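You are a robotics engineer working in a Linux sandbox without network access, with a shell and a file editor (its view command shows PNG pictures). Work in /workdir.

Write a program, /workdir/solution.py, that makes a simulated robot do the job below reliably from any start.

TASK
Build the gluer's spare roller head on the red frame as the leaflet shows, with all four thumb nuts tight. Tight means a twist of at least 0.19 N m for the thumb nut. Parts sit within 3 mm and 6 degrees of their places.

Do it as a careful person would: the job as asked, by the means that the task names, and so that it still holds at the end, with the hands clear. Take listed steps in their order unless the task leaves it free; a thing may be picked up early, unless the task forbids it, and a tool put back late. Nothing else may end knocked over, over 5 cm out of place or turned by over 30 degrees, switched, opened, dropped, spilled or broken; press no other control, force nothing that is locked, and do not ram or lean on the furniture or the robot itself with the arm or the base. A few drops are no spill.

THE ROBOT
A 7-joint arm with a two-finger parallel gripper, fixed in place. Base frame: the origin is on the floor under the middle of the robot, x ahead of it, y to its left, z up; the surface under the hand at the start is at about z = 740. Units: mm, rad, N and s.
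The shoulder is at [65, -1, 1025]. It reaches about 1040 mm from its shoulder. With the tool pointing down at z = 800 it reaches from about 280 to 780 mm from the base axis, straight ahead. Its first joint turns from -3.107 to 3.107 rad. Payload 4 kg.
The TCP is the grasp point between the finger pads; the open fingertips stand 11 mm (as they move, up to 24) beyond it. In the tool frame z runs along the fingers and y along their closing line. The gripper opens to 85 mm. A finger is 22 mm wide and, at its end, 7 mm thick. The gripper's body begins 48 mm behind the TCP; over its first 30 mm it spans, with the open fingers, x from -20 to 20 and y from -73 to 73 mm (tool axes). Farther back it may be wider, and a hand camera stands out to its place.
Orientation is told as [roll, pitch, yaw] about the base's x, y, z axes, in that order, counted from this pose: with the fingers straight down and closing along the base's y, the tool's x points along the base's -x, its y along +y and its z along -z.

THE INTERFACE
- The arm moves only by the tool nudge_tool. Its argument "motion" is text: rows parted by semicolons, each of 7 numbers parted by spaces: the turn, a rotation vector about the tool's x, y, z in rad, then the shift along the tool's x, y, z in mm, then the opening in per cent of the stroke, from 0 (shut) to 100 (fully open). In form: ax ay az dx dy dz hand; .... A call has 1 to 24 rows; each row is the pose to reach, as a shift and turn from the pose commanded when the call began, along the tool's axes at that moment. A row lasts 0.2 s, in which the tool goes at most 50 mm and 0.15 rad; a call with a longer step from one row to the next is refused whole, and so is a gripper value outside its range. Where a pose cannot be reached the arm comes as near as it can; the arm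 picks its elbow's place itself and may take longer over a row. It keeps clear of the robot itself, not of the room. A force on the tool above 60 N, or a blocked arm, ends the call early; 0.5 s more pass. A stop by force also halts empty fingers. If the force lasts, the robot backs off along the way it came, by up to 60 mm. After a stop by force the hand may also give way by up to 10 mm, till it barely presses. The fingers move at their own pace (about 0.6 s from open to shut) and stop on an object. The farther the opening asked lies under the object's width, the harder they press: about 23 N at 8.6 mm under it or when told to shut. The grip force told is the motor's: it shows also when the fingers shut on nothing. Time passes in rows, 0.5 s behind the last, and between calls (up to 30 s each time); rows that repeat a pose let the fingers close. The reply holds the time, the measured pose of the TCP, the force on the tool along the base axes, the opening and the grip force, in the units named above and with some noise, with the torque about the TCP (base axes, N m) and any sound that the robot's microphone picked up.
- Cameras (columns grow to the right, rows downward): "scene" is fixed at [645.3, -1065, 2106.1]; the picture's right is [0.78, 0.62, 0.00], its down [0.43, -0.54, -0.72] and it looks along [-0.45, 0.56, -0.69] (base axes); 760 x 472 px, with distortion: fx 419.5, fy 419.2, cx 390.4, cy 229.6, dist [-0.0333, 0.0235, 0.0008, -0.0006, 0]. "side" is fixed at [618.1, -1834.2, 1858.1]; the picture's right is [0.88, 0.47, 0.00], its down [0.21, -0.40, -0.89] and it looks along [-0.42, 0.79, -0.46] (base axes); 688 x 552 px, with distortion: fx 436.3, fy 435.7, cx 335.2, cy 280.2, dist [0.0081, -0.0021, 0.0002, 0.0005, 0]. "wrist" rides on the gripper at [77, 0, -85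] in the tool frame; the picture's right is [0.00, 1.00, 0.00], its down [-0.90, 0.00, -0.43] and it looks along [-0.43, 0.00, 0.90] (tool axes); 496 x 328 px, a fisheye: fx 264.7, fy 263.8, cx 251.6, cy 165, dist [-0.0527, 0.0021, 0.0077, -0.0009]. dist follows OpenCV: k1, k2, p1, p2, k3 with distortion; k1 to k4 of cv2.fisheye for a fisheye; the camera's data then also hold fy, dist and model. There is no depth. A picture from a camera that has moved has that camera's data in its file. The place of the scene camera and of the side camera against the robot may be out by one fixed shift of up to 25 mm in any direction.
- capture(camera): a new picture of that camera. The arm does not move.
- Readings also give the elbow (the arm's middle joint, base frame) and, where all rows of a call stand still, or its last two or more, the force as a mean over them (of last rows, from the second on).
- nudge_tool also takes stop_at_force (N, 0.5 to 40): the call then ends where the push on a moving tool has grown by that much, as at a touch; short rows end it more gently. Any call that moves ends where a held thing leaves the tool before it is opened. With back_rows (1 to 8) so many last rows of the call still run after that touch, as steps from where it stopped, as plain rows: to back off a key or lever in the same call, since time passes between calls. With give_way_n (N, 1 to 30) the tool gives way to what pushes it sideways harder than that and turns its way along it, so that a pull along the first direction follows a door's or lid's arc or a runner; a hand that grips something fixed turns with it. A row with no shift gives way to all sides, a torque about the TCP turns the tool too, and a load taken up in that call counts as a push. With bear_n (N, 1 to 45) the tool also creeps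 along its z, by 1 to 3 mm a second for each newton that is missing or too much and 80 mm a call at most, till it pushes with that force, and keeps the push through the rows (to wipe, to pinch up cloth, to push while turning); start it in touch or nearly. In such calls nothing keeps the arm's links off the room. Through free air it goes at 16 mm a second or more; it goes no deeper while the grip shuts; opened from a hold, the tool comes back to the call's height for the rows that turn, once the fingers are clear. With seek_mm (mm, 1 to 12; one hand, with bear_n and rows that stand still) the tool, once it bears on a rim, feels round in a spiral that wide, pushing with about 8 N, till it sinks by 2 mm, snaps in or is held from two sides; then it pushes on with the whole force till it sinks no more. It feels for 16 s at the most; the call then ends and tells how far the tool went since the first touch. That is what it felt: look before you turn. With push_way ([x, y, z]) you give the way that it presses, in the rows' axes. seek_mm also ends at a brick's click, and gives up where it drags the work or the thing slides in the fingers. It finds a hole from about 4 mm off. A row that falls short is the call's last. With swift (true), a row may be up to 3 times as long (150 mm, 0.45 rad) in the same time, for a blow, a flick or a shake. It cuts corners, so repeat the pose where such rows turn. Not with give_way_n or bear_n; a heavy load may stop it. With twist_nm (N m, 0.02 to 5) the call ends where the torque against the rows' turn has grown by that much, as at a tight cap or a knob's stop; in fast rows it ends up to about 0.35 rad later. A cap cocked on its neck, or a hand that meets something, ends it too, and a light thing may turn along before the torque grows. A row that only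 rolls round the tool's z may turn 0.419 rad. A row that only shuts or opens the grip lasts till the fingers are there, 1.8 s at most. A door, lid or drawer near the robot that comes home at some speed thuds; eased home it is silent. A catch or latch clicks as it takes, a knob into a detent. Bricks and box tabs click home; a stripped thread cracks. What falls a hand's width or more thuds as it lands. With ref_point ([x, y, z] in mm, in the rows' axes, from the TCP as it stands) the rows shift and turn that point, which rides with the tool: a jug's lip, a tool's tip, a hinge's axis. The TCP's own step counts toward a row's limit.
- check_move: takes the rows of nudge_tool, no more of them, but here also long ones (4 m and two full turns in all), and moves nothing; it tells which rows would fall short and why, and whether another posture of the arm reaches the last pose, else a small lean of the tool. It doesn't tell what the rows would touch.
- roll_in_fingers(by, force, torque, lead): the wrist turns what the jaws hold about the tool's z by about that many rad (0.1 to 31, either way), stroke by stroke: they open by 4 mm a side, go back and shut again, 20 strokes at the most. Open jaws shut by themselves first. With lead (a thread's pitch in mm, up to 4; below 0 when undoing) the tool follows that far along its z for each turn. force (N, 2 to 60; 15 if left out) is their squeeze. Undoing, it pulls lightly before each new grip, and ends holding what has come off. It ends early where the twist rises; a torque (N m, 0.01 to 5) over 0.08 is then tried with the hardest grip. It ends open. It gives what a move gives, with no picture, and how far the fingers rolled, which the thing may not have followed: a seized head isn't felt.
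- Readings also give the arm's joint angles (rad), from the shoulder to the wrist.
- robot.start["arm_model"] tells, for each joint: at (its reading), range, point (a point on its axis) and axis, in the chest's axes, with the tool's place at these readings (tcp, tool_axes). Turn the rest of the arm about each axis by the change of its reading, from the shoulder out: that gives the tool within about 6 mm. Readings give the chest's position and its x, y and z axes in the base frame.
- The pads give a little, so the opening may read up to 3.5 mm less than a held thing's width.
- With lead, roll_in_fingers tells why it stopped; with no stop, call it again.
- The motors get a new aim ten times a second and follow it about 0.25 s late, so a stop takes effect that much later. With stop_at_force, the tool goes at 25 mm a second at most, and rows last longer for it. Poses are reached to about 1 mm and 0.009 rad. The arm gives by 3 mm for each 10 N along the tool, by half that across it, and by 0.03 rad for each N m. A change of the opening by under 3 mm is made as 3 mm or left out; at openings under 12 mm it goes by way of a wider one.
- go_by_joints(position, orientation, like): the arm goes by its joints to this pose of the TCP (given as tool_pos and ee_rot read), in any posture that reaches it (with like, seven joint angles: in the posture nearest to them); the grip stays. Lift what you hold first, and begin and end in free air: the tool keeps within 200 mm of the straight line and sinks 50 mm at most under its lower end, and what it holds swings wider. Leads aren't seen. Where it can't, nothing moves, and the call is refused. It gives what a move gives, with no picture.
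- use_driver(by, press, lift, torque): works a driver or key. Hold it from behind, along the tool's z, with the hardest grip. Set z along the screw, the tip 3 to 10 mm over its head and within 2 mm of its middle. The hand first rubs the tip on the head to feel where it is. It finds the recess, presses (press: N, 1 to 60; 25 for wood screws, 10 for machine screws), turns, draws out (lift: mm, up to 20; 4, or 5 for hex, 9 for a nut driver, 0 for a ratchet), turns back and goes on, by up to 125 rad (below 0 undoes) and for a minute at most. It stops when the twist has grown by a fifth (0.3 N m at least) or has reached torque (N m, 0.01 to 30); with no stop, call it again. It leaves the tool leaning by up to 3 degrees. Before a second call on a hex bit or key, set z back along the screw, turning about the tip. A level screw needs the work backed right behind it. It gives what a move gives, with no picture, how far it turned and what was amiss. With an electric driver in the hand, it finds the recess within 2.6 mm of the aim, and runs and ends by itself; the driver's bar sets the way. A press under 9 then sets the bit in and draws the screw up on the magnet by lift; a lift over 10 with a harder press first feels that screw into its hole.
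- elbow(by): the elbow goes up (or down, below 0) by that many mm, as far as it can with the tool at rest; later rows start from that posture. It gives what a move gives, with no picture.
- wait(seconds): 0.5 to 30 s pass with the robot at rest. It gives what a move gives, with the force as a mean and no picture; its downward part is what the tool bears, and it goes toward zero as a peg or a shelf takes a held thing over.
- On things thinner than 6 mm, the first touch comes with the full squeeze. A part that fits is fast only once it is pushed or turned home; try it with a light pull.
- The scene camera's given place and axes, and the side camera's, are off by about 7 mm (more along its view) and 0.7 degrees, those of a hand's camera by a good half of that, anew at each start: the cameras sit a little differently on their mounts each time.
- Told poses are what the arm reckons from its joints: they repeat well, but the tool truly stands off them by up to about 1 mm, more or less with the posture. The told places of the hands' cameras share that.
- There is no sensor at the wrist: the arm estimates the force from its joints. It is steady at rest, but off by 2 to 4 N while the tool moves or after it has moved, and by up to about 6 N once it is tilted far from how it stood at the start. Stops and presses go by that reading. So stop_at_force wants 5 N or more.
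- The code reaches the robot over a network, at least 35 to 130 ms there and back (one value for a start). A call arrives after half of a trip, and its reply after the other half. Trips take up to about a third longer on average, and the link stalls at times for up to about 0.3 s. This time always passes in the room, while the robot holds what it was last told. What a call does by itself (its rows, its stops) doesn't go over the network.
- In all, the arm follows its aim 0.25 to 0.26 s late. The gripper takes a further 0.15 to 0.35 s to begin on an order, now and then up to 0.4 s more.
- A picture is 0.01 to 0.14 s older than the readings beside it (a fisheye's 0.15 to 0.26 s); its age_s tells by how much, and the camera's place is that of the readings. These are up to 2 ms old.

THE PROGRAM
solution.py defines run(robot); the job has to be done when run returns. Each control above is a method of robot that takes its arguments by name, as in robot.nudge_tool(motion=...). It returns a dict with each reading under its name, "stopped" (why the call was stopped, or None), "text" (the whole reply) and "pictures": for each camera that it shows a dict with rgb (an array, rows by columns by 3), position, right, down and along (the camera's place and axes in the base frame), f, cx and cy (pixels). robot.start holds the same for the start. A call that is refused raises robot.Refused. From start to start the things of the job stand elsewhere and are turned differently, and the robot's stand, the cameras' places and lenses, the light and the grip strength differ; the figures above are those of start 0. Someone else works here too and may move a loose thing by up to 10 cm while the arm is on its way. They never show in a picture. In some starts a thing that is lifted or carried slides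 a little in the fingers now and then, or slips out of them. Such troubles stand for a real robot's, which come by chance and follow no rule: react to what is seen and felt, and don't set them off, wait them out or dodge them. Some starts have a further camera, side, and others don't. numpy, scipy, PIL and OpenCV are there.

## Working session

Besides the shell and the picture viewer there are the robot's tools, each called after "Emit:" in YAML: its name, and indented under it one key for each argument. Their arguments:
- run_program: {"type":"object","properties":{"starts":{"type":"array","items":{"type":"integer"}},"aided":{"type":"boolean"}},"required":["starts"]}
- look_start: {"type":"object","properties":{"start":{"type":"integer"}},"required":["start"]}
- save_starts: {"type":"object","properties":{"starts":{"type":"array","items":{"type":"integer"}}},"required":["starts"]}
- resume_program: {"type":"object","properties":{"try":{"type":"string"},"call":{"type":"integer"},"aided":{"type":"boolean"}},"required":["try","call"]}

Start 0 reads:
time: 0.0
tool_pos: [89.5, 410.6, 1046.9]
ee_rot: [0.0, 0.0, 0.0]
wrist_force: [0.0, 0.0, 0.0]
ft_torque: [0.0, 0.0, 0.0]
gripper_width: 85.1
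gripper_force: 0.0
joint angles: [1.468, 0.257, -0.037, 1.557, 0.009, 1.328, 1.637]
elbow: [76.1, 105.2, 1431.9]
chest position: [-0.1, -0.0, 1024.9]
chest axes: [[1.0, 0.0, 0.0], [0.0, 1.0, 0.0], [0.0, 0.0, 1.0]]
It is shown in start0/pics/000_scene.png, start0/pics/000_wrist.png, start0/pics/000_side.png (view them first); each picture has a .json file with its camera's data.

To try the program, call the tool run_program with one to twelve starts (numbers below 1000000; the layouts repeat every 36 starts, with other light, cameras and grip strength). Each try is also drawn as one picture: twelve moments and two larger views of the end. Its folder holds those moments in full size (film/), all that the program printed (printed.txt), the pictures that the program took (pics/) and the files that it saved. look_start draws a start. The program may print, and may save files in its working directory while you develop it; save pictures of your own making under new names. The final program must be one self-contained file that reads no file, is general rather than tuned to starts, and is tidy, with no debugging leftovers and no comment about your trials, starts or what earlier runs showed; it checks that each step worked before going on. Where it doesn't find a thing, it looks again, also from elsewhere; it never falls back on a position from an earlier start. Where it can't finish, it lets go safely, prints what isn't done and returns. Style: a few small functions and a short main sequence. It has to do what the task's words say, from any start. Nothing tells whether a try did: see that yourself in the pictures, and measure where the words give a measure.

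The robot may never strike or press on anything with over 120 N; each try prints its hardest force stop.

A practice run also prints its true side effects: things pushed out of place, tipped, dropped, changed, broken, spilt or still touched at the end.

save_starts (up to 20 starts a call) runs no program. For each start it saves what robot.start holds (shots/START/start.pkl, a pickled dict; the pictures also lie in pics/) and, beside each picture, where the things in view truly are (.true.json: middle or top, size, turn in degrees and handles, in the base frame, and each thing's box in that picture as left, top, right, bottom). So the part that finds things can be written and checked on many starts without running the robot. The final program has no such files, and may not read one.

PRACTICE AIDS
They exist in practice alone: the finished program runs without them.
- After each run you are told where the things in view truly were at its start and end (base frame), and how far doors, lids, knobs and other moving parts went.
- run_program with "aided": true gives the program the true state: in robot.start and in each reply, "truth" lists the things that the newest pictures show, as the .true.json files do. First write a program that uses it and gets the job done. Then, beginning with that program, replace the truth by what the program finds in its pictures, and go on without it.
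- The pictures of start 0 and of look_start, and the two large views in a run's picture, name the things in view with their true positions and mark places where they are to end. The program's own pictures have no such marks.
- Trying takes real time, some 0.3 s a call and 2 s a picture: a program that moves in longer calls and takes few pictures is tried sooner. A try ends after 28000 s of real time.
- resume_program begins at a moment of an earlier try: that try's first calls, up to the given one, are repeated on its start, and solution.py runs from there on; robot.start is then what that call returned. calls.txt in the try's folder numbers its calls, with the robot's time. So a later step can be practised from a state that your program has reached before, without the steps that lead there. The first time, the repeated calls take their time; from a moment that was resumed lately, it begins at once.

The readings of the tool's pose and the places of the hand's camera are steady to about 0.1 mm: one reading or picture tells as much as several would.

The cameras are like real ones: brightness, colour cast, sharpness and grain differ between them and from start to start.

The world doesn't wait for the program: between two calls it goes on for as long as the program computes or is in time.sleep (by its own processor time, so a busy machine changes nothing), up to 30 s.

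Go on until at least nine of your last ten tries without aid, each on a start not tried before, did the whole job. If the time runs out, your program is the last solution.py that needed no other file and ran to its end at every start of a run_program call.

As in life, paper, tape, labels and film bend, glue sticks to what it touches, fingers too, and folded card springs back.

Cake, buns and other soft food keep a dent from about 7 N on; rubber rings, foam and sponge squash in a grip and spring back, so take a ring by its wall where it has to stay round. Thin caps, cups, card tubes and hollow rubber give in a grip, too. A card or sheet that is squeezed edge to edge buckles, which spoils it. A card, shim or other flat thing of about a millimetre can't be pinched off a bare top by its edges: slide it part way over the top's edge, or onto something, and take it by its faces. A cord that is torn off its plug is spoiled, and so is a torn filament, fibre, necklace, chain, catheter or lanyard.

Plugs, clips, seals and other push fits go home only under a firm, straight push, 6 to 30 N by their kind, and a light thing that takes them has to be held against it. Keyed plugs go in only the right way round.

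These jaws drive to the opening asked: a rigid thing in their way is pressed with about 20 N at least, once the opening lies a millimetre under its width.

```bash
cd /workdir; ls -laR . | head -50; cat start0/pics/*.json; nproc; python3 -c "import numpy, scipy, cv2, PIL; print(numpy.__version__, scipy.__version__, cv2.__version__, PIL.__version__)"
```

```text
.:
total 16
drwxr-xr-x  4 agent agent 4096 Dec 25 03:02 .
drwxr-xr-x 22 root  root  4096 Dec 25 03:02 ..
drwxr-xr-x  2 agent agent 4096 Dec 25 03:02 pics
drwxr-xr-x  3 agent agent 4096 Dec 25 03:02 start0

./pics:
total 8
drwxr-xr-x 2 agent agent 4096 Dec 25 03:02 .
drwxr-xr-x 4 agent agent 4096 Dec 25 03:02 ..

./start0:
total 12
drwxr-xr-x 3 agent agent 4096 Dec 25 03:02 .
drwxr-xr-x 4 agent agent 4096 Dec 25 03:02 ..
drwxr-xr-x 2 agent agent 4096 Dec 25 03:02 pics

./start0/pics:
total 1260
drwxr-xr-x 2 agent agent   4096 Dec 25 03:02 .
drwxr-xr-x 3 agent agent   4096 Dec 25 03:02 ..
-rw-r--r-- 1 agent agent    275 Jan  1  1970 000_scene.json
-rw-r--r-- 1 agent agent 511104 Jan  1  1970 000_scene.png
-rw-r--r-- 1 agent agent    274 Jan  1  1970 000_side.json
-rw-r--r-- 1 agent agent 514746 Jan  1  1970 000_side.png
-rw-r--r-- 1 agent agent    269 Jan  1  1970 000_wrist.json
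-rw-r--r-- 1 agent agent 239785 Jan  1  1970 000_wrist.png
{"position": [645.3, -1065.0, 2106.1], "right": [0.7817, 0.6237, 0.0], "down": [0.4322, -0.5416, -0.721], "along": [-0.4497, 0.5636, -0.6929], "f": 419.5, "cx": 390.4, "cy": 229.6, "fy": 419.2, "dist": [-0.0333, 0.0235, 0.0008, -0.0006, 0], "model": "radial", "age_s": 0.117}{"position": [618.1, -1834.2, 1858.1], "right": [0.8819, 0.4714, 0.0], "down": [0.2145, -0.4013, -0.8905], "along": [-0.4198, 0.7854, -0.455], "f": 436.3, "cx": 335.2, "cy": 280.2, "fy": 435.7, "dist": [0.0081, -0.0021, 0.0002, 0.0005, 0], "model": "radial", "age_s": 0.093}{"position": [12.3, 410.2, 1132.2], "right": [0.0003, 1.0, 0.0003], "down": [0.9022, -0.0004, 0.4314], "along": [0.4314, 0.0001, -0.9022], "f": 264.7, "cx": 251.6, "cy": 165.0, "fy": 263.8, "dist": [-0.0527, 0.0021, 0.0077, -0.0009], "model": "fisheye", "age_s": 0.204}2
2.3.5 1.16.1 4.12.0 12.3.0
```

View /workdir/start0/pics/000_scene.png

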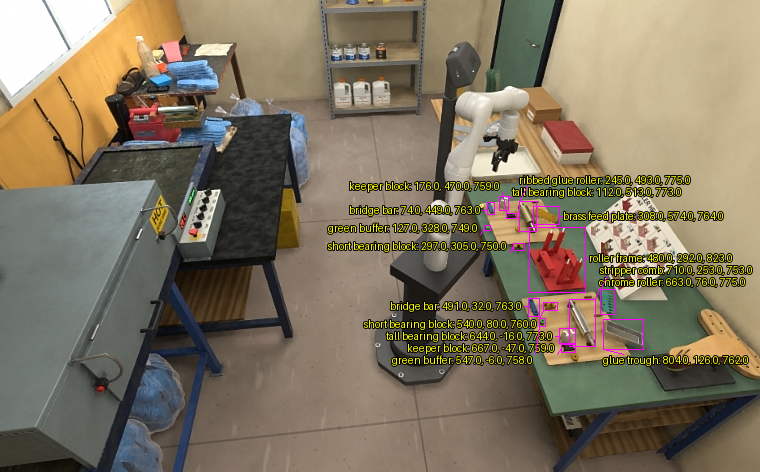

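View /workdir/start0/pics/000_wrist.png

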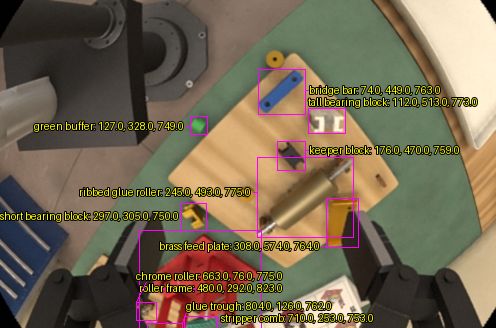

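View /workdir/start0/pics/000_side.png

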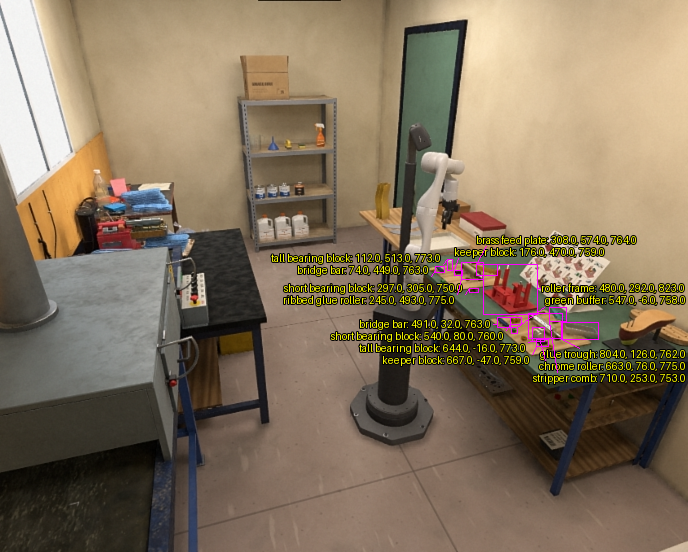

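Emit:
save_starts:
  starts: [0,1,2,3,4,5,6,7,8,9,10,11,12,13,14,15,16,17,18,19]

```text
shots/0: start.pkl, pics/000_scene.true.json, pics/000_wrist.true.json, pics/000_side.true.json
shots/1: start.pkl, pics/000_scene.true.json, pics/000_wrist.true.json, pics/000_side.true.json
shots/2: start.pkl, pics/000_scene.true.json, pics/000_wrist.true.json, pics/000_side.true.json
shots/3: start.pkl, pics/000_scene.true.json, pics/000_wrist.true.json, pics/000_side.true.json
shots/4: start.pkl, pics/000_scene.true.json, pics/000_wrist.true.json, pics/000_side.true.json
shots/5: start.pkl, pics/000_scene.true.json, pics/000_wrist.true.json, pics/000_side.true.json
shots/6: start.pkl, pics/000_scene.true.json, pics/000_wrist.true.json, pics/000_side.true.json
shots/7: start.pkl, pics/000_scene.true.json, pics/000_wrist.true.json, pics/000_side.true.json
shots/8: start.pkl, pics/000_scene.true.json, pics/000_wrist.true.json, pics/000_side.true.json
shots/9: start.pkl, pics/000_scene.true.json, pics/000_wrist.true.json, pics/000_side.true.json
shots/10: start.pkl, pics/000_scene.true.json, pics/000_wrist.true.json, pics/000_side.true.json
shots/11: start.pkl, pics/000_scene.true.json, pics/000_wrist.true.json, pics/000_side.true.json
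shots/12: start.pkl, pics/000_scene.true.json, pics/000_wrist.true.json, pics/000_side.true.json
shots/13: start.pkl, pics/000_scene.true.json, pics/000_wrist.true.json, pics/000_side.true.json
shots/14: start.pkl, pics/000_scene.true.json, pics/000_wrist.true.json, pics/000_side.true.json
shots/15: start.pkl, pics/000_scene.true.json, pics/000_wrist.true.json, pics/000_side.true.json
shots/16: start.pkl, pics/000_scene.true.json, pics/000_wrist.true.json, pics/000_side.true.json
shots/17: start.pkl, pics/000_scene.true.json, pics/000_wrist.true.json, pics/000_side.true.json
shots/18: start.pkl, pics/000_scene.true.json, pics/000_wrist.true.json, pics/000_side.true.json
shots/19: start.pkl, pics/000_scene.true.json, pics/000_wrist.true.json, pics/000_side.true.json
```

Emit:
look_start:
  start: 1

```text
time: 0.0
tool_pos: [118.5, 357.0, 1108.5]
ee_rot: [0.0, 0.0, 0.002]
wrist_force: [0.0, 0.0, 0.0]
ft_torque: [0.0, 0.0, 0.0]
gripper_width: 85.2
gripper_force: 0.1
joint angles: [1.403, 0.115, -0.002, 1.534, 0.0, 1.492, 1.738]
elbow: [73.1, 47.1, 1443.1]
chest position: [-0.1, 0.1, 1024.7]
chest axes: [[1.0, 0.0, 0.0], [0.0, 1.0, 0.0], [0.0, 0.0, 1.0]]
pictures: runs/002_start1/pics/000_scene.png, runs/002_start1/pics/000_wrist.png, runs/002_start1/pics/000_side.png
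```

```bash
cd /workdir; ls -R shots/0 runs; python3 - <<'E'
import json,pickle
for c in ['scene','wrist']:
    d=json.load(open(f'shots/0/pics/000_{c}.true.json'))
    print(c, type(d))
    for x in (d if isinstance(d,list) else d.items()): print(x)
s=pickle.load(open('shots/0/start.pkl','rb'))
for k,v in s.items():
    if k=='pictures':
        for c,p in v.items(): print(c,{a:(b.shape if a=='rgb' else b) for a,b in p.items()})
    else: print(k,v)
E
```

```text
runs:
002_start1

runs/002_start1:
pics

runs/002_start1/pics:
000_scene.json
000_scene.png
000_side.json
000_side.png
000_wrist.json
000_wrist.png

shots/0:
pics
start.pkl

shots/0/pics:
000_scene.json
000_scene.png
000_scene.true.json
000_side.json
000_side.png
000_side.true.json
000_wrist.json
000_wrist.png
000_wrist.true.json
scene <class 'dict'>
('time_s', 0.0)
('things', [{'name': 'roller frame', 'centre': [480.0, 292.0, 823.0], 'size': [230.0, 160.0, 166.0], 'yaw': -45.0, 'tilt': 0, 'foot_top_z': [740.0, 906.0], 'box': [529, 227, 585, 292]}, {'name': 'glue trough', 'centre': [804.0, 126.0, 762.0], 'size': [132.0, 58.0, 27.0], 'yaw': -164.0, 'tilt': 7, 'foot_top_z': [740.0, 784.0], 'box': [603, 319, 643, 349]}, {'name': 'short bearing block', 'centre': [297.0, 305.0, 750.0], 'size': [21.0, 41.0, 22.0], 'yaw': 117.0, 'tilt': 90, 'foot_top_z': [740.0, 761.0], 'box': [513, 243, 524, 250]}, {'name': 'tall bearing block', 'centre': [112.0, 513.0, 773.0], 'size': [21.0, 41.0, 48.0], 'yaw': -177.0, 'tilt': 0, 'foot_top_z': [749.0, 796.0], 'box': [499, 196, 508, 210]}, {'name': 'keeper block', 'centre': [176.0, 470.0, 759.0], 'size': [21.0, 41.0, 20.0], 'yaw': -48.0, 'tilt': 0, 'foot_top_z': [749.0, 769.0], 'box': [506, 213, 516, 218]}, {'name': 'green buffer', 'centre': [127.0, 328.0, 749.0], 'size': [20.0, 20.0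, 18.0], 'yaw': -37.0, 'tilt': 90, 'foot_top_z': [736.0, 762.0], 'box': [484, 225, 490, 230]}, {'name': 'bridge bar', 'centre': [74.0, 449.0, 763.0], 'size': [18.0, 74.0, 10.0], 'yaw': 45.0, 'tilt': 0, 'foot_top_z': [758.0, 768.0], 'box': [487, 202, 494, 214]}, {'name': 'short bearing block', 'centre': [540.0, 80.0, 760.0], 'size': [21.0, 41.0, 22.0], 'yaw': -45.0, 'tilt': 0, 'foot_top_z': [749.0, 771.0], 'box': [543, 302, 557, 310]}, {'name': 'tall bearing block', 'centre': [644.0, -16.0, 773.0], 'size': [21.0, 41.0, 48.0], 'yaw': -30.0, 'tilt': 0, 'foot_top_z': [749.0, 796.0], 'box': [559, 328, 575, 343]}, {'name': 'keeper block', 'centre': [667.0, -47.0, 759.0], 'size': [21.0, 41.0, 20.0], 'yaw': -45.0, 'tilt': 0, 'foot_top_z': [749.0, 769.0], 'box': [561, 344, 575, 352]}, {'name': 'green buffer', 'centre': [547.0, -6.0, 758.0], 'size': [20.0, 20.0, 18.0], 'yaw': 145.0, 'tilt': 0, 'foot_top_z': [749.0, 766.0], 'box': [539, 318, 545, 326]}, {'name': 'bridge bar', 'centre': [491.0, 32.0, 763.0], 'size': [18.0, 74.0, 10.0], 'yaw': 45.0, 'tilt': 0, 'foot_top_z': [758.0, 768.0], 'box': [528, 298, 539, 316]}, {'name': 'ribbed glue roller', 'centre': [245.0, 493.0, 775.0], 'size': [200.0, 47.0, 47.0], 'yaw': -45.0, 'tilt': 11, 'foot_top_z': [747.0, 803.0], 'box': [519, 201, 536, 231]}, {'name': 'chrome roller', 'centre': [663.0, 76.0, 775.0], 'size': [200.0, 36.0, 36.0], 'yaw': -45.0, 'tilt': 11, 'foot_top_z': [754.0, 796.0], 'box': [569, 299, 595, 346]}, {'name': 'brass feed plate', 'centre': [308.0, 574.0, 764.0], 'size': [110.0, 50.0, 15.0], 'yaw': -174.0, 'tilt': 8, 'foot_top_z': [749.0, 778.0], 'box': [533, 206, 559, 224]}, {'name': 'stripper comb', 'centre': [710.0, 253.0, 753.0], 'size': [110.0, 50.0, 15.0], 'yaw': 110.0, 'tilt': 7, 'foot_top_z': [740.0, 766.0], 'box':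 [600, 289, 614, 314]}])
wrist <class 'dict'>
('time_s', 0.0)
('things', [{'name': 'roller frame', 'centre': [480.0, 292.0, 823.0], 'size': [230.0, 160.0, 166.0], 'yaw': -45.0, 'tilt': 0, 'foot_top_z': [740.0, 906.0], 'box': [139, 230, 261, 351]}, {'name': 'glue trough', 'centre': [804.0, 126.0, 762.0], 'size': [132.0, 58.0, 27.0], 'yaw': -164.0, 'tilt': 7, 'foot_top_z': [740.0, 784.0], 'box': [147, 323, 182, 348]}, {'name': 'short bearing block', 'centre': [297.0, 305.0, 750.0], 'size': [21.0, 41.0, 22.0], 'yaw': 117.0, 'tilt': 90, 'foot_top_z': [740.0, 761.0], 'box': [181, 203, 206, 230]}, {'name': 'tall bearing block', 'centre': [112.0, 513.0, 773.0], 'size': [21.0, 41.0, 48.0], 'yaw': -177.0, 'tilt': 0, 'foot_top_z': [749.0, 796.0], 'box': [308, 108, 345, 133]}, {'name': 'keeper block', 'centre': [176.0, 470.0, 759.0], 'size': [21.0, 41.0, 20.0], 'yaw': -48.0, 'tilt': 0, 'foot_top_z': [749.0, 769.0], 'box': [277, 141, 305, 170]}, {'name': 'green buffer', 'centre': [127.0, 328.0, 749.0], 'size': [20.0, 20.0, 18.0], 'yaw': -37.0, 'tilt': 90, 'foot_top_z': [736.0, 762.0], 'box': [190, 116, 207, 134]}, {'name': 'bridge bar', 'centre': [74.0, 449.0, 763.0], 'size': [18.0, 74.0, 10.0], 'yaw': 45.0, 'tilt': 0, 'foot_top_z': [758.0, 768.0], 'box': [258, 69, 305, 114]}, {'name': 'short bearing block', 'centre': [540.0, 80.0, 760.0], 'size': [21.0, 41.0, 22.0], 'yaw': -45.0, 'tilt': 0, 'foot_top_z': [749.0, 771.0]}, {'name': 'tall bearing block', 'centre': [644.0, -16.0, 773.0], 'size': [21.0, 41.0, 48.0], 'yaw': -30.0, 'tilt': 0, 'foot_top_z': [749.0, 796.0]}, {'name': 'keeper block', 'centre': [667.0, -47.0, 759.0], 'size': [21.0, 41.0, 20.0], 'yaw': -45.0, 'tilt': 0, 'foot_top_z': [749.0, 769.0]}, {'name': 'green buffer', 'centre': [547.0, -6.0, 758.0], 'size': [20.0, 20.0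, 18.0], 'yaw': 145.0, 'tilt': 0, 'foot_top_z': [749.0, 766.0]}, {'name': 'bridge bar', 'centre': [491.0, 32.0, 763.0], 'size': [18.0, 74.0, 10.0], 'yaw': 45.0, 'tilt': 0, 'foot_top_z': [758.0, 768.0]}, {'name': 'ribbed glue roller', 'centre': [245.0, 493.0, 775.0], 'size': [200.0, 47.0, 47.0], 'yaw': -45.0, 'tilt': 11, 'foot_top_z': [747.0, 803.0], 'box': [257, 157, 353, 237]}, {'name': 'chrome roller', 'centre': [663.0, 76.0, 775.0], 'size': [200.0, 36.0, 36.0], 'yaw': -45.0, 'tilt': 11, 'foot_top_z': [754.0, 796.0], 'box': [136, 302, 156, 320]}, {'name': 'brass feed plate', 'centre': [308.0, 574.0, 764.0], 'size': [110.0, 50.0, 15.0], 'yaw': -174.0, 'tilt': 8, 'foot_top_z': [749.0, 778.0], 'box': [326, 198, 358, 247]}, {'name': 'stripper comb', 'centre': [710.0, 253.0, 753.0], 'size': [110.0, 50.0, 15.0], 'yaw': 110.0, 'tilt': 7, 'foot_top_z': [740.0, 766.0], 'box': [184, 316, 217, 331]}])
stopped None
text time: 0.0
tool_pos: [89.5, 410.6, 1046.9]
ee_rot: [0.0, 0.0, 0.0]
wrist_force: [0.0, 0.0, 0.0]
ft_torque: [0.0, 0.0, 0.0]
gripper_width: 85.1
gripper_force: 0.0
joint angles: [1.468, 0.257, -0.037, 1.557, 0.009, 1.328, 1.637]
elbow: [76.1, 105.2, 1431.9]
chest position: [-0.1, -0.0, 1024.9]
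chest axes: [[1.0, 0.0, 0.0], [0.0, 1.0, 0.0], [0.0, 0.0, 1.0]]
time 0.0
tool_pos [89.5, 410.6, 1046.9]
ee_rot [0.0, 0.0, 0.0]
wrist_force [0.0, 0.0, 0.0]
ft_torque [0.0, 0.0, 0.0]
gripper_width 85.1
gripper_force 0.0
joint angles [1.468, 0.257, -0.037, 1.557, 0.009, 1.328, 1.637]
elbow [76.1, 105.2, 1431.9]
chest position [-0.1, -0.0, 1024.9]
chest axes [[1.0, 0.0, 0.0], [0.0, 1.0, 0.0], [0.0, 0.0, 1.0]]
scene {'position': array([  645.3, -1065. ,  2106.1]), 'right': array([0.7817, 0.6237, 0.    ]), 'down': array([ 0.4322, -0.5416, -0.721 ]), 'along': array([-0.4497,  0.5636, -0.6929]), 'f': 419.5, 'cx': 390.4, 'cy': 229.6, 'fy': 419.2, 'dist': array([-0.0333,  0.0235,  0.0008, -0.0006,  0.    ]), 'model': 'radial', 'age_s': 0.117, 'rgb': (472, 760, 3)}
wrist {'position': array([  12.3,  410.2, 1132.2]), 'right': array([3.e-04, 1.e+00, 3.e-04]), 'down': array([ 9.022e-01, -4.000e-04,  4.314e-01]), 'along': array([ 4.314e-01,  1.000e-04, -9.022e-01]), 'f': 264.7, 'cx': 251.6, 'cy': 165.0, 'fy': 263.8, 'dist': array([-0.0527,  0.0021,  0.0077, -0.0009]), 'model': 'fisheye', 'age_s': 0.204, 'rgb': (328, 496, 3)}
side {'position': array([  618.1, -1834.2,  1858.1]), 'right': array([0.8819, 0.4714, 0.    ]), 'down': array([ 0.2145, -0.4013, -0.8905]), 'along': array([-0.4198,  0.7854, -0.455 ]), 'f': 436.3, 'cx': 335.2, 'cy': 280.2, 'fy': 435.7, 'dist': array([ 0.0081, -0.0021,  0.0002,  0.0005,  0.    ]), 'model': 'radial', 'age_s': 0.093, 'rgb': (552, 688, 3)}
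arm_model {'at': [1.46782, 0.25621, -0.03595, 1.55683, 0.00925, 1.3282, 1.63642], 'range': [[-3.05433, 3.05433], [-2.19911, 2.19911], [-3.05433, 3.05433], [0.03491, 2.53073], [-3.05433, 3.05433], [-2.04204, 2.04204], [-3.05433, 3.05433]], 'point': [[60.0, 0.0, -128.4], [65.3, -0.6, 0.0], [77.2, 51.8, 203.5], [76.3, 105.3, 407.1], [83.3, 307.6, 357.2], [89.9, 410.2, 331.8], [89.7, 410.4, 164.3]], 'axis': [[0.0, 0.0, 1.0], [-0.9947, 0.1028, 0.0], [-0.0261, -0.252, -0.9674], [-0.9976, 0.0683, 0.0091], [-0.0641, -0.9687, 0.2397], [-0.9978, 0.066, 0.0], [0.0, -0.0006, 1.0]], 'slides': [False, False, False, False, False, False, False], 'tcp': [89.7, 410.4, 22.3], 'tool_axes': [[-1.0, 0.0005, 0.0], [0.0005, 1.0, 0.0006], [0.0, 0.0006, -1.0]]}
```

View /workdir/runs/002_start1/pics/000_scene.png

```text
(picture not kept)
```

View /workdir/runs/002_start1/pics/000_wrist.png

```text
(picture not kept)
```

```bash
cd /workdir; python3 - <<'E'
import json,pickle,numpy as np
for s in range(20):
    st=pickle.load(open(f'shots/{s}/start.pkl','rb'))
    T={}
    for c in st['pictures']:
        for t in json.load(open(f'shots/{s}/pics/000_{c}.true.json'))['things']:
            T[(t['name'],tuple(t['centre']))]=t
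    fr=[t for t in T.values() if t['name']=='roller frame'][0]
    print('== start',s,st['tool_pos'],st['ee_rot'],list(st['pictures']),st['pictures']['scene']['position'],st['pictures']['wrist']['rgb'].shape,st['pictures']['wrist']['f'],'frame',fr['centre'],fr['yaw'], len(T))
    if s<8:
      for t in sorted(T.values(),key=lambda t:t['name']):
        print('   ',t['name'],t['centre'],t['size'],t['yaw'],t['tilt'],t['foot_top_z'],{k:v for k,v in t.items() if k not in('name','centre','size','yaw','tilt','foot_top_z','box')})
E
```

```text
== start 0 [89.5, 410.6, 1046.9] [0.0, 0.0, 0.0] ['scene', 'wrist', 'side'] [  645.3 -1065.   2106.1] (328, 496, 3) 264.7 frame [480.0, 292.0, 823.0] -45.0 16
    brass feed plate [308.0, 574.0, 764.0] [110.0, 50.0, 15.0] -174.0 8 [749.0, 778.0] {}
    bridge bar [74.0, 449.0, 763.0] [18.0, 74.0, 10.0] 45.0 0 [758.0, 768.0] {}
    bridge bar [491.0, 32.0, 763.0] [18.0, 74.0, 10.0] 45.0 0 [758.0, 768.0] {}
    chrome roller [663.0, 76.0, 775.0] [200.0, 36.0, 36.0] -45.0 11 [754.0, 796.0] {}
    glue trough [804.0, 126.0, 762.0] [132.0, 58.0, 27.0] -164.0 7 [740.0, 784.0] {}
    green buffer [127.0, 328.0, 749.0] [20.0, 20.0, 18.0] -37.0 90 [736.0, 762.0] {}
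    green buffer [547.0, -6.0, 758.0] [20.0, 20.0, 18.0] 145.0 0 [749.0, 766.0] {}
    keeper block [176.0, 470.0, 759.0] [21.0, 41.0, 20.0] -48.0 0 [749.0, 769.0] {}
    keeper block [667.0, -47.0, 759.0] [21.0, 41.0, 20.0] -45.0 0 [749.0, 769.0] {}
    ribbed glue roller [245.0, 493.0, 775.0] [200.0, 47.0, 47.0] -45.0 11 [747.0, 803.0] {}
    roller frame [480.0, 292.0, 823.0] [230.0, 160.0, 166.0] -45.0 0 [740.0, 906.0] {}
    short bearing block [297.0, 305.0, 750.0] [21.0, 41.0, 22.0] 117.0 90 [740.0, 761.0] {}
    short bearing block [540.0, 80.0, 760.0] [21.0, 41.0, 22.0] -45.0 0 [749.0, 771.0] {}
    stripper comb [710.0, 253.0, 753.0] [110.0, 50.0, 15.0] 110.0 7 [740.0, 766.0] {}
    tall bearing block [112.0, 513.0, 773.0] [21.0, 41.0, 48.0] -177.0 0 [749.0, 796.0] {}
    tall bearing block [644.0, -16.0, 773.0] [21.0, 41.0, 48.0] -30.0 0 [749.0, 796.0] {}
== start 1 [118.5, 357.0, 1108.5] [0.0, 0.0, 0.002] ['scene', 'wrist', 'side'] [  964.9 -1276.4  1327.4] (328, 496, 3) 264.7 frame [501.0, 316.0, 823.0] -131.0 16
    brass feed plate [392.0, 713.0, 753.0] [110.0, 50.0, 15.0] -59.0 8 [740.0, 765.0] {}
    bridge bar [145.0, 520.0, 763.0] [18.0, 74.0, 10.0] 45.0 0 [758.0, 768.0] {}
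    bridge bar [562.0, 103.0, 763.0] [18.0, 74.0, 10.0] 45.0 0 [758.0, 768.0] {}
    chrome roller [733.0, 146.0, 775.0] [200.0, 36.0, 36.0] -45.0 11 [754.0, 796.0] {}
    glue trough [883.0, 195.0, 761.0] [132.0, 58.0, 27.0] -89.0 7 [740.0, 783.0] {}
    green buffer [223.0, 440.0, 758.0] [20.0, 20.0, 18.0] -7.0 0 [749.0, 766.0] {}
    green buffer [740.0, 13.0, 758.0] [20.0, 20.0, 18.0] -59.0 0 [749.0, 766.0] {}
    keeper block [269.0, 496.0, 759.0] [21.0, 41.0, 20.0] -9.0 0 [749.0, 769.0] {}
    keeper block [706.0, -18.0, 759.0] [21.0, 41.0, 20.0] 143.0 0 [749.0, 769.0] {}
    ribbed glue roller [316.0, 564.0, 775.0] [200.0, 47.0, 47.0] -45.0 11 [747.0, 803.0] {}
    roller frame [501.0, 316.0, 823.0] [230.0, 160.0, 166.0] -131.0 0 [740.0, 906.0] {}
    short bearing block [359.0, 407.0, 760.0] [21.0, 41.0, 22.0] 127.0 0 [749.0, 771.0] {}
    short bearing block [610.0, 151.0, 760.0] [21.0, 41.0, 22.0] -45.0 0 [749.0, 771.0] {}
    stripper comb [777.0, 299.0, 755.0] [110.0, 50.0, 15.0] -50.0 15 [740.0, 770.0] {}
    tall bearing block [212.0, 578.0, 773.0] [21.0, 41.0, 48.0] -29.0 0 [749.0, 796.0] {}
    tall bearing block [666.0, 106.0, 773.0] [21.0, 41.0, 48.0] -144.0 0 [749.0, 796.0] {}
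== start 2 [375.9, 264.6, 1110.0] [0.002, 0.0, 0.0] ['scene', 'wrist', 'side'] [  -11.8 -1380.9  1336.9] (328, 496, 3) 264.7 frame [463.0, -18.0, 823.0] 94.0 16
    brass feed plate [649.0, 222.0, 756.0] [110.0, 50.0, 15.0] -130.0 0 [749.0, 764.0] {}
    bridge bar [370.0, 365.0, 763.0] [18.0, 74.0, 10.0] 0.0 0 [758.0, 768.0] {}
    bridge bar [370.0, -225.0, 763.0] [18.0, 74.0, 10.0] 0.0 0 [758.0, 768.0] {}
    chrome roller [522.0, -315.0, 775.0] [200.0, 36.0, 36.0] -90.0 11 [754.0, 796.0] {}
    glue trough [644.0, -359.0, 762.0] [132.0, 58.0, 27.0] -60.0 0 [749.0, 776.0] {}
    green buffer [419.0, 319.0, 758.0] [20.0, 20.0, 18.0] 58.0 0 [749.0, 766.0] {}
    green buffer [426.0, -409.0, 758.0] [20.0, 20.0, 18.0] -92.0 0 [749.0, 766.0] {}
    keeper block [454.0, 241.0, 759.0] [21.0, 41.0, 20.0] 152.0 0 [749.0, 769.0] {}
    keeper block [444.0, -369.0, 759.0] [21.0, 41.0, 20.0] 77.0 0 [749.0, 769.0] {}
    ribbed glue roller [522.0, 275.0, 775.0] [200.0, 47.0, 47.0] -90.0 11 [747.0, 803.0] {}
    roller frame [463.0, -18.0, 823.0] [230.0, 160.0, 166.0] 94.0 0 [740.0, 906.0] {}
    short bearing block [438.0, 185.0, 760.0] [21.0, 41.0, 22.0] -90.0 0 [749.0, 771.0] {}
    short bearing block [332.0, -330.0, 757.0] [21.0, 41.0, 22.0] -51.0 17 [740.0, 774.0] {}
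    stripper comb [685.0, -193.0, 753.0] [110.0, 50.0, 15.0] -170.0 6 [740.0, 767.0] {}
    tall bearing block [428.0, 398.0, 773.0] [21.0, 41.0, 48.0] -78.0 0 [749.0, 796.0] {}
    tall bearing block [430.0, -292.0, 773.0] [21.0, 41.0, 48.0] 48.0 0 [749.0, 796.0] {}
== start 3 [159.8, 437.3, 1023.9] [0.0, 0.0, 0.0] ['scene', 'wrist', 'side'] [ 541.6 -839.6 2232. ] (328, 496, 3) 264.7 frame [416.0, 462.0, 823.0] 44.0 16
    brass feed plate [362.0, 821.0, 755.0] [110.0, 50.0, 15.0] 172.0 8 [740.0, 770.0] {}
    bridge bar [93.0, 682.0, 763.0] [18.0, 74.0, 10.0] 38.0 0 [758.0, 768.0] {}
    bridge bar [491.0, 244.0, 763.0] [18.0, 74.0, 10.0] 45.0 0 [758.0, 768.0] {}
    chrome roller [663.0, 288.0, 775.0] [200.0, 36.0, 36.0] -45.0 11 [754.0, 796.0] {}
    glue trough [795.0, 343.0, 762.0] [132.0, 58.0, 27.0] -112.0 7 [740.0, 785.0] {}
    green buffer [169.0, 625.0, 758.0] [20.0, 20.0, 18.0] 125.0 0 [749.0, 766.0] {}
    green buffer [584.0, 232.0, 758.0] [20.0, 20.0, 18.0] -131.0 0 [749.0, 766.0] {}
    keeper block [37.0, 636.0, 750.0] [21.0, 41.0, 20.0] 57.0 0 [740.0, 760.0] {}
    keeper block [667.0, 165.0, 759.0] [21.0, 41.0, 20.0] -45.0 0 [749.0, 769.0] {}
    ribbed glue roller [268.0, 706.0, 775.0] [200.0, 47.0, 47.0] -52.0 11 [747.0, 803.0] {}
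    roller frame [416.0, 462.0, 823.0] [230.0, 160.0, 166.0] 44.0 0 [740.0, 906.0] {}
    short bearing block [271.0, 551.0, 760.0] [21.0, 41.0, 22.0] 123.0 0 [749.0, 771.0] {}
    short bearing block [552.0, 303.0, 760.0] [21.0, 41.0, 22.0] -148.0 0 [749.0, 771.0] {}
    stripper comb [673.0, 404.0, 765.0] [110.0, 50.0, 15.0] -45.0 0 [758.0, 773.0] {}
    tall bearing block [116.0, 581.0, 769.0] [21.0, 41.0, 48.0] -32.0 15 [740.0, 798.0] {}
    tall bearing block [641.0, 210.0, 773.0] [21.0, 41.0, 48.0] -100.0 0 [749.0, 796.0] {}
== start 4 [444.2, 102.6, 1110.0] [0.0, 0.0, 0.0] ['scene', 'wrist', 'side'] [1127.1 -893.9 1413.3] (328, 496, 3) 264.7 frame [559.0, 464.0, 823.0] -122.0 16
    brass feed plate [406.0, 753.0, 756.0] [110.0, 50.0, 15.0] 65.0 0 [749.0, 764.0] {}
    bridge bar [162.0, 617.0, 763.0] [18.0, 74.0, 10.0] 48.0 0 [758.0, 768.0] {}
    bridge bar [598.0, 209.0, 763.0] [18.0, 74.0, 10.0] 45.0 0 [758.0, 768.0] {}
    chrome roller [769.0, 252.0, 775.0] [200.0, 36.0, 36.0] -45.0 11 [754.0, 796.0] {}
    glue trough [883.0, 265.0, 762.0] [132.0, 58.0, 27.0] -45.0 0 [749.0, 776.0] {}
    green buffer [316.0, 580.0, 758.0] [20.0, 20.0, 18.0] -177.0 0 [749.0, 766.0] {}
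    green buffer [658.0, 148.0, 758.0] [20.0, 20.0, 18.0] -45.0 0 [749.0, 766.0] {}
    keeper block [200.0, 561.0, 759.0] [21.0, 41.0, 20.0] -36.0 0 [749.0, 769.0] {}
    keeper block [773.0, 129.0, 759.0] [21.0, 41.0, 20.0] -45.0 0 [749.0, 769.0] {}
    ribbed glue roller [330.0, 671.0, 775.0] [200.0, 47.0, 47.0] -42.0 11 [747.0, 803.0] {}
    roller frame [559.0, 464.0, 823.0] [230.0, 160.0, 166.0] -122.0 0 [740.0, 906.0] {}
    short bearing block [351.0, 526.0, 760.0] [21.0, 41.0, 22.0] 91.0 0 [749.0, 771.0] {}
    short bearing block [681.0, 248.0, 760.0] [21.0, 41.0, 22.0] 82.0 0 [749.0, 771.0] {}
    stripper comb [811.0, 430.0, 753.0] [110.0, 50.0, 15.0] -55.0 13 [740.0, 766.0] {}
    tall bearing block [213.0, 643.0, 773.0] [21.0, 41.0, 48.0] -16.0 0 [749.0, 796.0] {}
    tall bearing block [736.0, 162.0, 773.0] [21.0, 41.0, 48.0] -157.0 0 [749.0, 796.0] {}
== start 5 [-38.7, 374.1, 1080.2] [0.001, 0.0, 0.0] ['scene', 'wrist', 'side'] [  484.9 -1131.2  2123.4] (328, 496, 3) 264.7 frame [420.0, 381.0, 823.0] -134.0 16
    brass feed plate [333.0, 710.0, 760.0] [110.0, 50.0, 15.0] -42.0 19 [744.0, 777.0] {}
    bridge bar [108.0, 549.0, 763.0] [18.0, 74.0, 10.0] 46.0 0 [758.0, 768.0] {}
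    bridge bar [527.0, 138.0, 763.0] [18.0, 74.0, 10.0] 45.0 0 [758.0, 768.0] {}
    chrome roller [698.0, 182.0, 775.0] [200.0, 36.0, 36.0] -45.0 11 [754.0, 796.0] {}
    glue trough [812.0, 194.0, 762.0] [132.0, 58.0, 27.0] -45.0 0 [749.0, 776.0] {}
    green buffer [227.0, 493.0, 758.0] [20.0, 20.0, 18.0] 41.0 0 [749.0, 766.0] {}
    green buffer [595.0, 141.0, 758.0] [20.0, 20.0, 18.0] 69.0 0 [749.0, 766.0] {}
    keeper block [164.0, 449.0, 758.0] [21.0, 41.0, 20.0] 148.0 22 [740.0, 775.0] {}
    keeper block [637.0, 6.0, 759.0] [21.0, 41.0, 20.0] -140.0 0 [749.0, 769.0] {}
    ribbed glue roller [278.0, 594.0, 775.0] [200.0, 47.0, 47.0] -44.0 11 [747.0, 803.0] {}
    roller frame [420.0, 381.0, 823.0] [230.0, 160.0, 166.0] -134.0 0 [740.0, 906.0] {}
    short bearing block [294.0, 480.0, 760.0] [21.0, 41.0, 22.0] -111.0 0 [749.0, 771.0] {}
    short bearing block [575.0, 186.0, 760.0] [21.0, 41.0, 22.0] -45.0 0 [749.0, 771.0] {}
    stripper comb [753.0, 354.0, 753.0] [110.0, 50.0, 15.0] -94.0 6 [740.0, 767.0] {}
    tall bearing block [130.0, 590.0, 773.0] [21.0, 41.0, 48.0] -72.0 0 [749.0, 796.0] {}
    tall bearing block [581.0, 71.0, 773.0] [21.0, 41.0, 48.0] 173.0 0 [749.0, 796.0] {}
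== start 6 [206.6, 410.6, 1059.3] [0.0, 0.0, 0.0] ['scene', 'wrist', 'side'] [  980.1 -1400.   2128.7] (328, 496, 3) 264.7 frame [467.0, 209.0, 823.0] 35.0 16
    brass feed plate [445.0, 501.0, 756.0] [110.0, 50.0, 15.0] -102.0 8 [740.0, 772.0] {}
    bridge bar [112.0, 420.0, 763.0] [18.0, 74.0, 10.0] 47.0 0 [758.0, 768.0] {}
    bridge bar [527.0, -4.0, 763.0] [18.0, 74.0, 10.0] 45.0 0 [758.0, 768.0] {}
    chrome roller [698.0, 40.0, 775.0] [200.0, 36.0, 36.0] -45.0 11 [754.0, 796.0] {}
    glue trough [794.0, 204.0, 753.0] [132.0, 58.0, 27.0] -39.0 0 [740.0, 767.0] {}
    green buffer [107.0, 366.0, 749.0] [20.0, 20.0, 18.0] 63.0 0 [740.0, 757.0] {}
    green buffer [598.0, 7.0, 758.0] [20.0, 20.0, 18.0] -105.0 0 [749.0, 766.0] {}
    keeper block [224.0, 409.0, 759.0] [21.0, 41.0, 20.0] -43.0 0 [749.0, 769.0] {}
    keeper block [691.0, -40.0, 759.0] [21.0, 41.0, 20.0] 53.0 0 [749.0, 769.0] {}
    ribbed glue roller [282.0, 470.0, 775.0] [200.0, 47.0, 47.0] -43.0 11 [747.0, 803.0] {}
    roller frame [467.0, 209.0, 823.0] [230.0, 160.0, 166.0] 35.0 0 [740.0, 906.0] {}
    short bearing block [333.0, 324.0, 760.0] [21.0, 41.0, 22.0] 120.0 0 [749.0, 771.0] {}
    short bearing block [575.0, 45.0, 760.0] [21.0, 41.0, 22.0] -45.0 0 [749.0, 771.0] {}
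    stripper comb [709.0, 157.0, 765.0] [110.0, 50.0, 15.0] -45.0 0 [758.0, 773.0] {}
    tall bearing block [185.0, 426.0, 773.0] [21.0, 41.0, 48.0] -40.0 0 [749.0, 796.0] {}
    tall bearing block [639.0, -19.0, 773.0] [21.0, 41.0, 48.0] -45.0 0 [749.0, 796.0] {}
== start 7 [342.5, 296.5, 1066.6] [0.0, 0.0, 0.001] ['scene', 'wrist', 'side'] [ 872.4 -995.2 1902.9] (328, 496, 3) 264.7 frame [432.0, 231.0, 823.0] -144.0 16
    brass feed plate [405.0, 528.0, 756.0] [110.0, 50.0, 15.0] -178.0 8 [740.0, 771.0] {}
    bridge bar [110.0, 414.0, 763.0] [18.0, 74.0, 10.0] 45.0 0 [758.0, 768.0] {}
    bridge bar [527.0, -4.0, 763.0] [18.0, 74.0, 10.0] 45.0 0 [758.0, 768.0] {}
    chrome roller [698.0, 40.0, 775.0] [200.0, 36.0, 36.0] -45.0 11 [754.0, 796.0] {}
    glue trough [836.0, 68.0, 762.0] [132.0, 58.0, 27.0] -151.0 0 [749.0, 776.0] {}
    green buffer [169.0, 402.0, 758.0] [20.0, 20.0, 18.0] 118.0 0 [749.0, 766.0] {}
    green buffer [587.0, -64.0, 758.0] [20.0, 20.0, 18.0] -45.0 0 [749.0, 766.0] {}
    keeper block [215.0, 369.0, 759.0] [21.0, 41.0, 20.0] 89.0 0 [749.0, 769.0] {}
    keeper block [684.0, -71.0, 759.0] [21.0, 41.0, 20.0] -46.0 0 [749.0, 769.0] {}
    ribbed glue roller [281.0, 457.0, 775.0] [200.0, 47.0, 47.0] -45.0 11 [747.0, 803.0] {}
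    roller frame [432.0, 231.0, 823.0] [230.0, 160.0, 166.0] -144.0 0 [740.0, 906.0] {}
    short bearing block [361.0, 353.0, 760.0] [21.0, 41.0, 22.0] 131.0 0 [749.0, 771.0] {}
    short bearing block [598.0, 51.0, 760.0] [21.0, 41.0, 22.0] -141.0 0 [749.0, 771.0] {}
    stripper comb [787.0, 187.0, 752.0] [110.0, 50.0, 15.0] -60.0 11 [740.0, 764.0] {}
    tall bearing block [129.0, 465.0, 773.0] [21.0, 41.0, 48.0] 162.0 0 [749.0, 796.0] {}
    tall bearing block [634.0, -39.0, 773.0] [21.0, 41.0, 48.0] 5.0 0 [749.0, 796.0] {}
== start 8 [34.0, 458.9, 1059.2] [0.002, 0.002, -0.002] ['scene', 'wrist', 'side'] [ 817.5 -811.8 2112.4] (328, 496, 3) 264.7 frame [520.0, 331.0, 823.0] -154.0 16
== start 9 [485.6, 244.1, 1060.1] [0.0, 0.0, 0.0] ['scene', 'wrist', 'side'] [  967.7 -1199.7  2240.2] (328, 496, 3) 264.7 frame [480.0, 281.0, 823.0] -126.0 16
== start 10 [439.7, 134.8, 1098.8] [-0.002, 0.0, 0.003] ['scene', 'wrist', 'side'] [ 972.2 -854.9 1605. ] (328, 496, 3) 264.7 frame [400.0, 419.0, 823.0] 50.0 16
== start 11 [255.8, 370.0, 1041.8] [0.0, 0.002, 0.0] ['scene', 'wrist', 'side'] [ 842.9 -887.4 2011.3] (328, 496, 3) 264.7 frame [507.0, 329.0, 823.0] -54.0 16
== start 12 [457.2, 68.4, 1075.2] [0.0, -0.002, -0.002] ['scene', 'wrist', 'side'] [  985.1 -1157.4  1457. ] (328, 496, 3) 264.7 frame [566.0, 391.0, 823.0] 55.0 16
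== start 13 [442.3, 126.1, 1010.4] [0.0, -0.002, 0.0] ['scene', 'wrist', 'side'] [ 614.8 -877.3 2199. ] (328, 496, 3) 264.7 frame [375.0, 361.0, 823.0] 43.0 16
== start 14 [322.5, 280.5, 1085.6] [0.002, -0.002, -0.002] ['scene', 'wrist', 'side'] [ 1005.7 -1098.4  1489.7] (328, 496, 3) 264.7 frame [472.0, 265.0, 823.0] 53.0 16
== start 15 [478.4, 259.0, 1017.1] [0.002, 0.0, 0.0] ['scene', 'wrist', 'side'] [  677.8 -1086.   1914.3] (328, 496, 3) 264.7 frame [449.0, 387.0, 823.0] -130.0 16
== start 16 [222.7, 398.3, 1087.1] [0.0, -0.002, -0.002] ['scene', 'wrist', 'side'] [  966.5 -1109.1  1586.5] (328, 496, 3) 264.7 frame [461.0, 358.0, 823.0] 72.0 16
== start 17 [-37.7, 374.1, 1086.6] [0.0, 0.0, 0.0] ['scene', 'wrist', 'side'] [ 556.2 -764.1 2281.7] (328, 496, 3) 264.7 frame [423.0, 430.0, 823.0] -143.0 16
== start 18 [176.9, 436.1, 1083.1] [0.0, 0.0, 0.0] ['scene', 'wrist', 'side'] [  510.  -1013.   2278.3] (328, 496, 3) 264.7 frame [462.0, 295.0, 823.0] -48.0 16
== start 19 [437.2, 142.2, 1084.3] [0.0, 0.0, 0.0] ['scene', 'wrist', 'side'] [  893.6 -1218.4  2129.6] (328, 496, 3) 264.7 frame [451.0, 427.0, 823.0] -46.0 16
```

```bash
cd /workdir; python3 - <<'E'
import cv2
im=cv2.imread('shots/0/pics/000_scene.png')
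cv2.imwrite('pics/a.png',cv2.resize(im[150:400,440:760],None,fx=4,fy=4,interpolation=cv2.INTER_CUBIC))
import numpy as np
ims=[cv2.imread(f'shots/{s}/pics/000_wrist.png') for s in range(2,14)]
cv2.imwrite('pics/b.png',np.vstack([np.hstack(ims[i*3:i*3+3]) for i in range(4)]))
E
```

```text
(no output)
```

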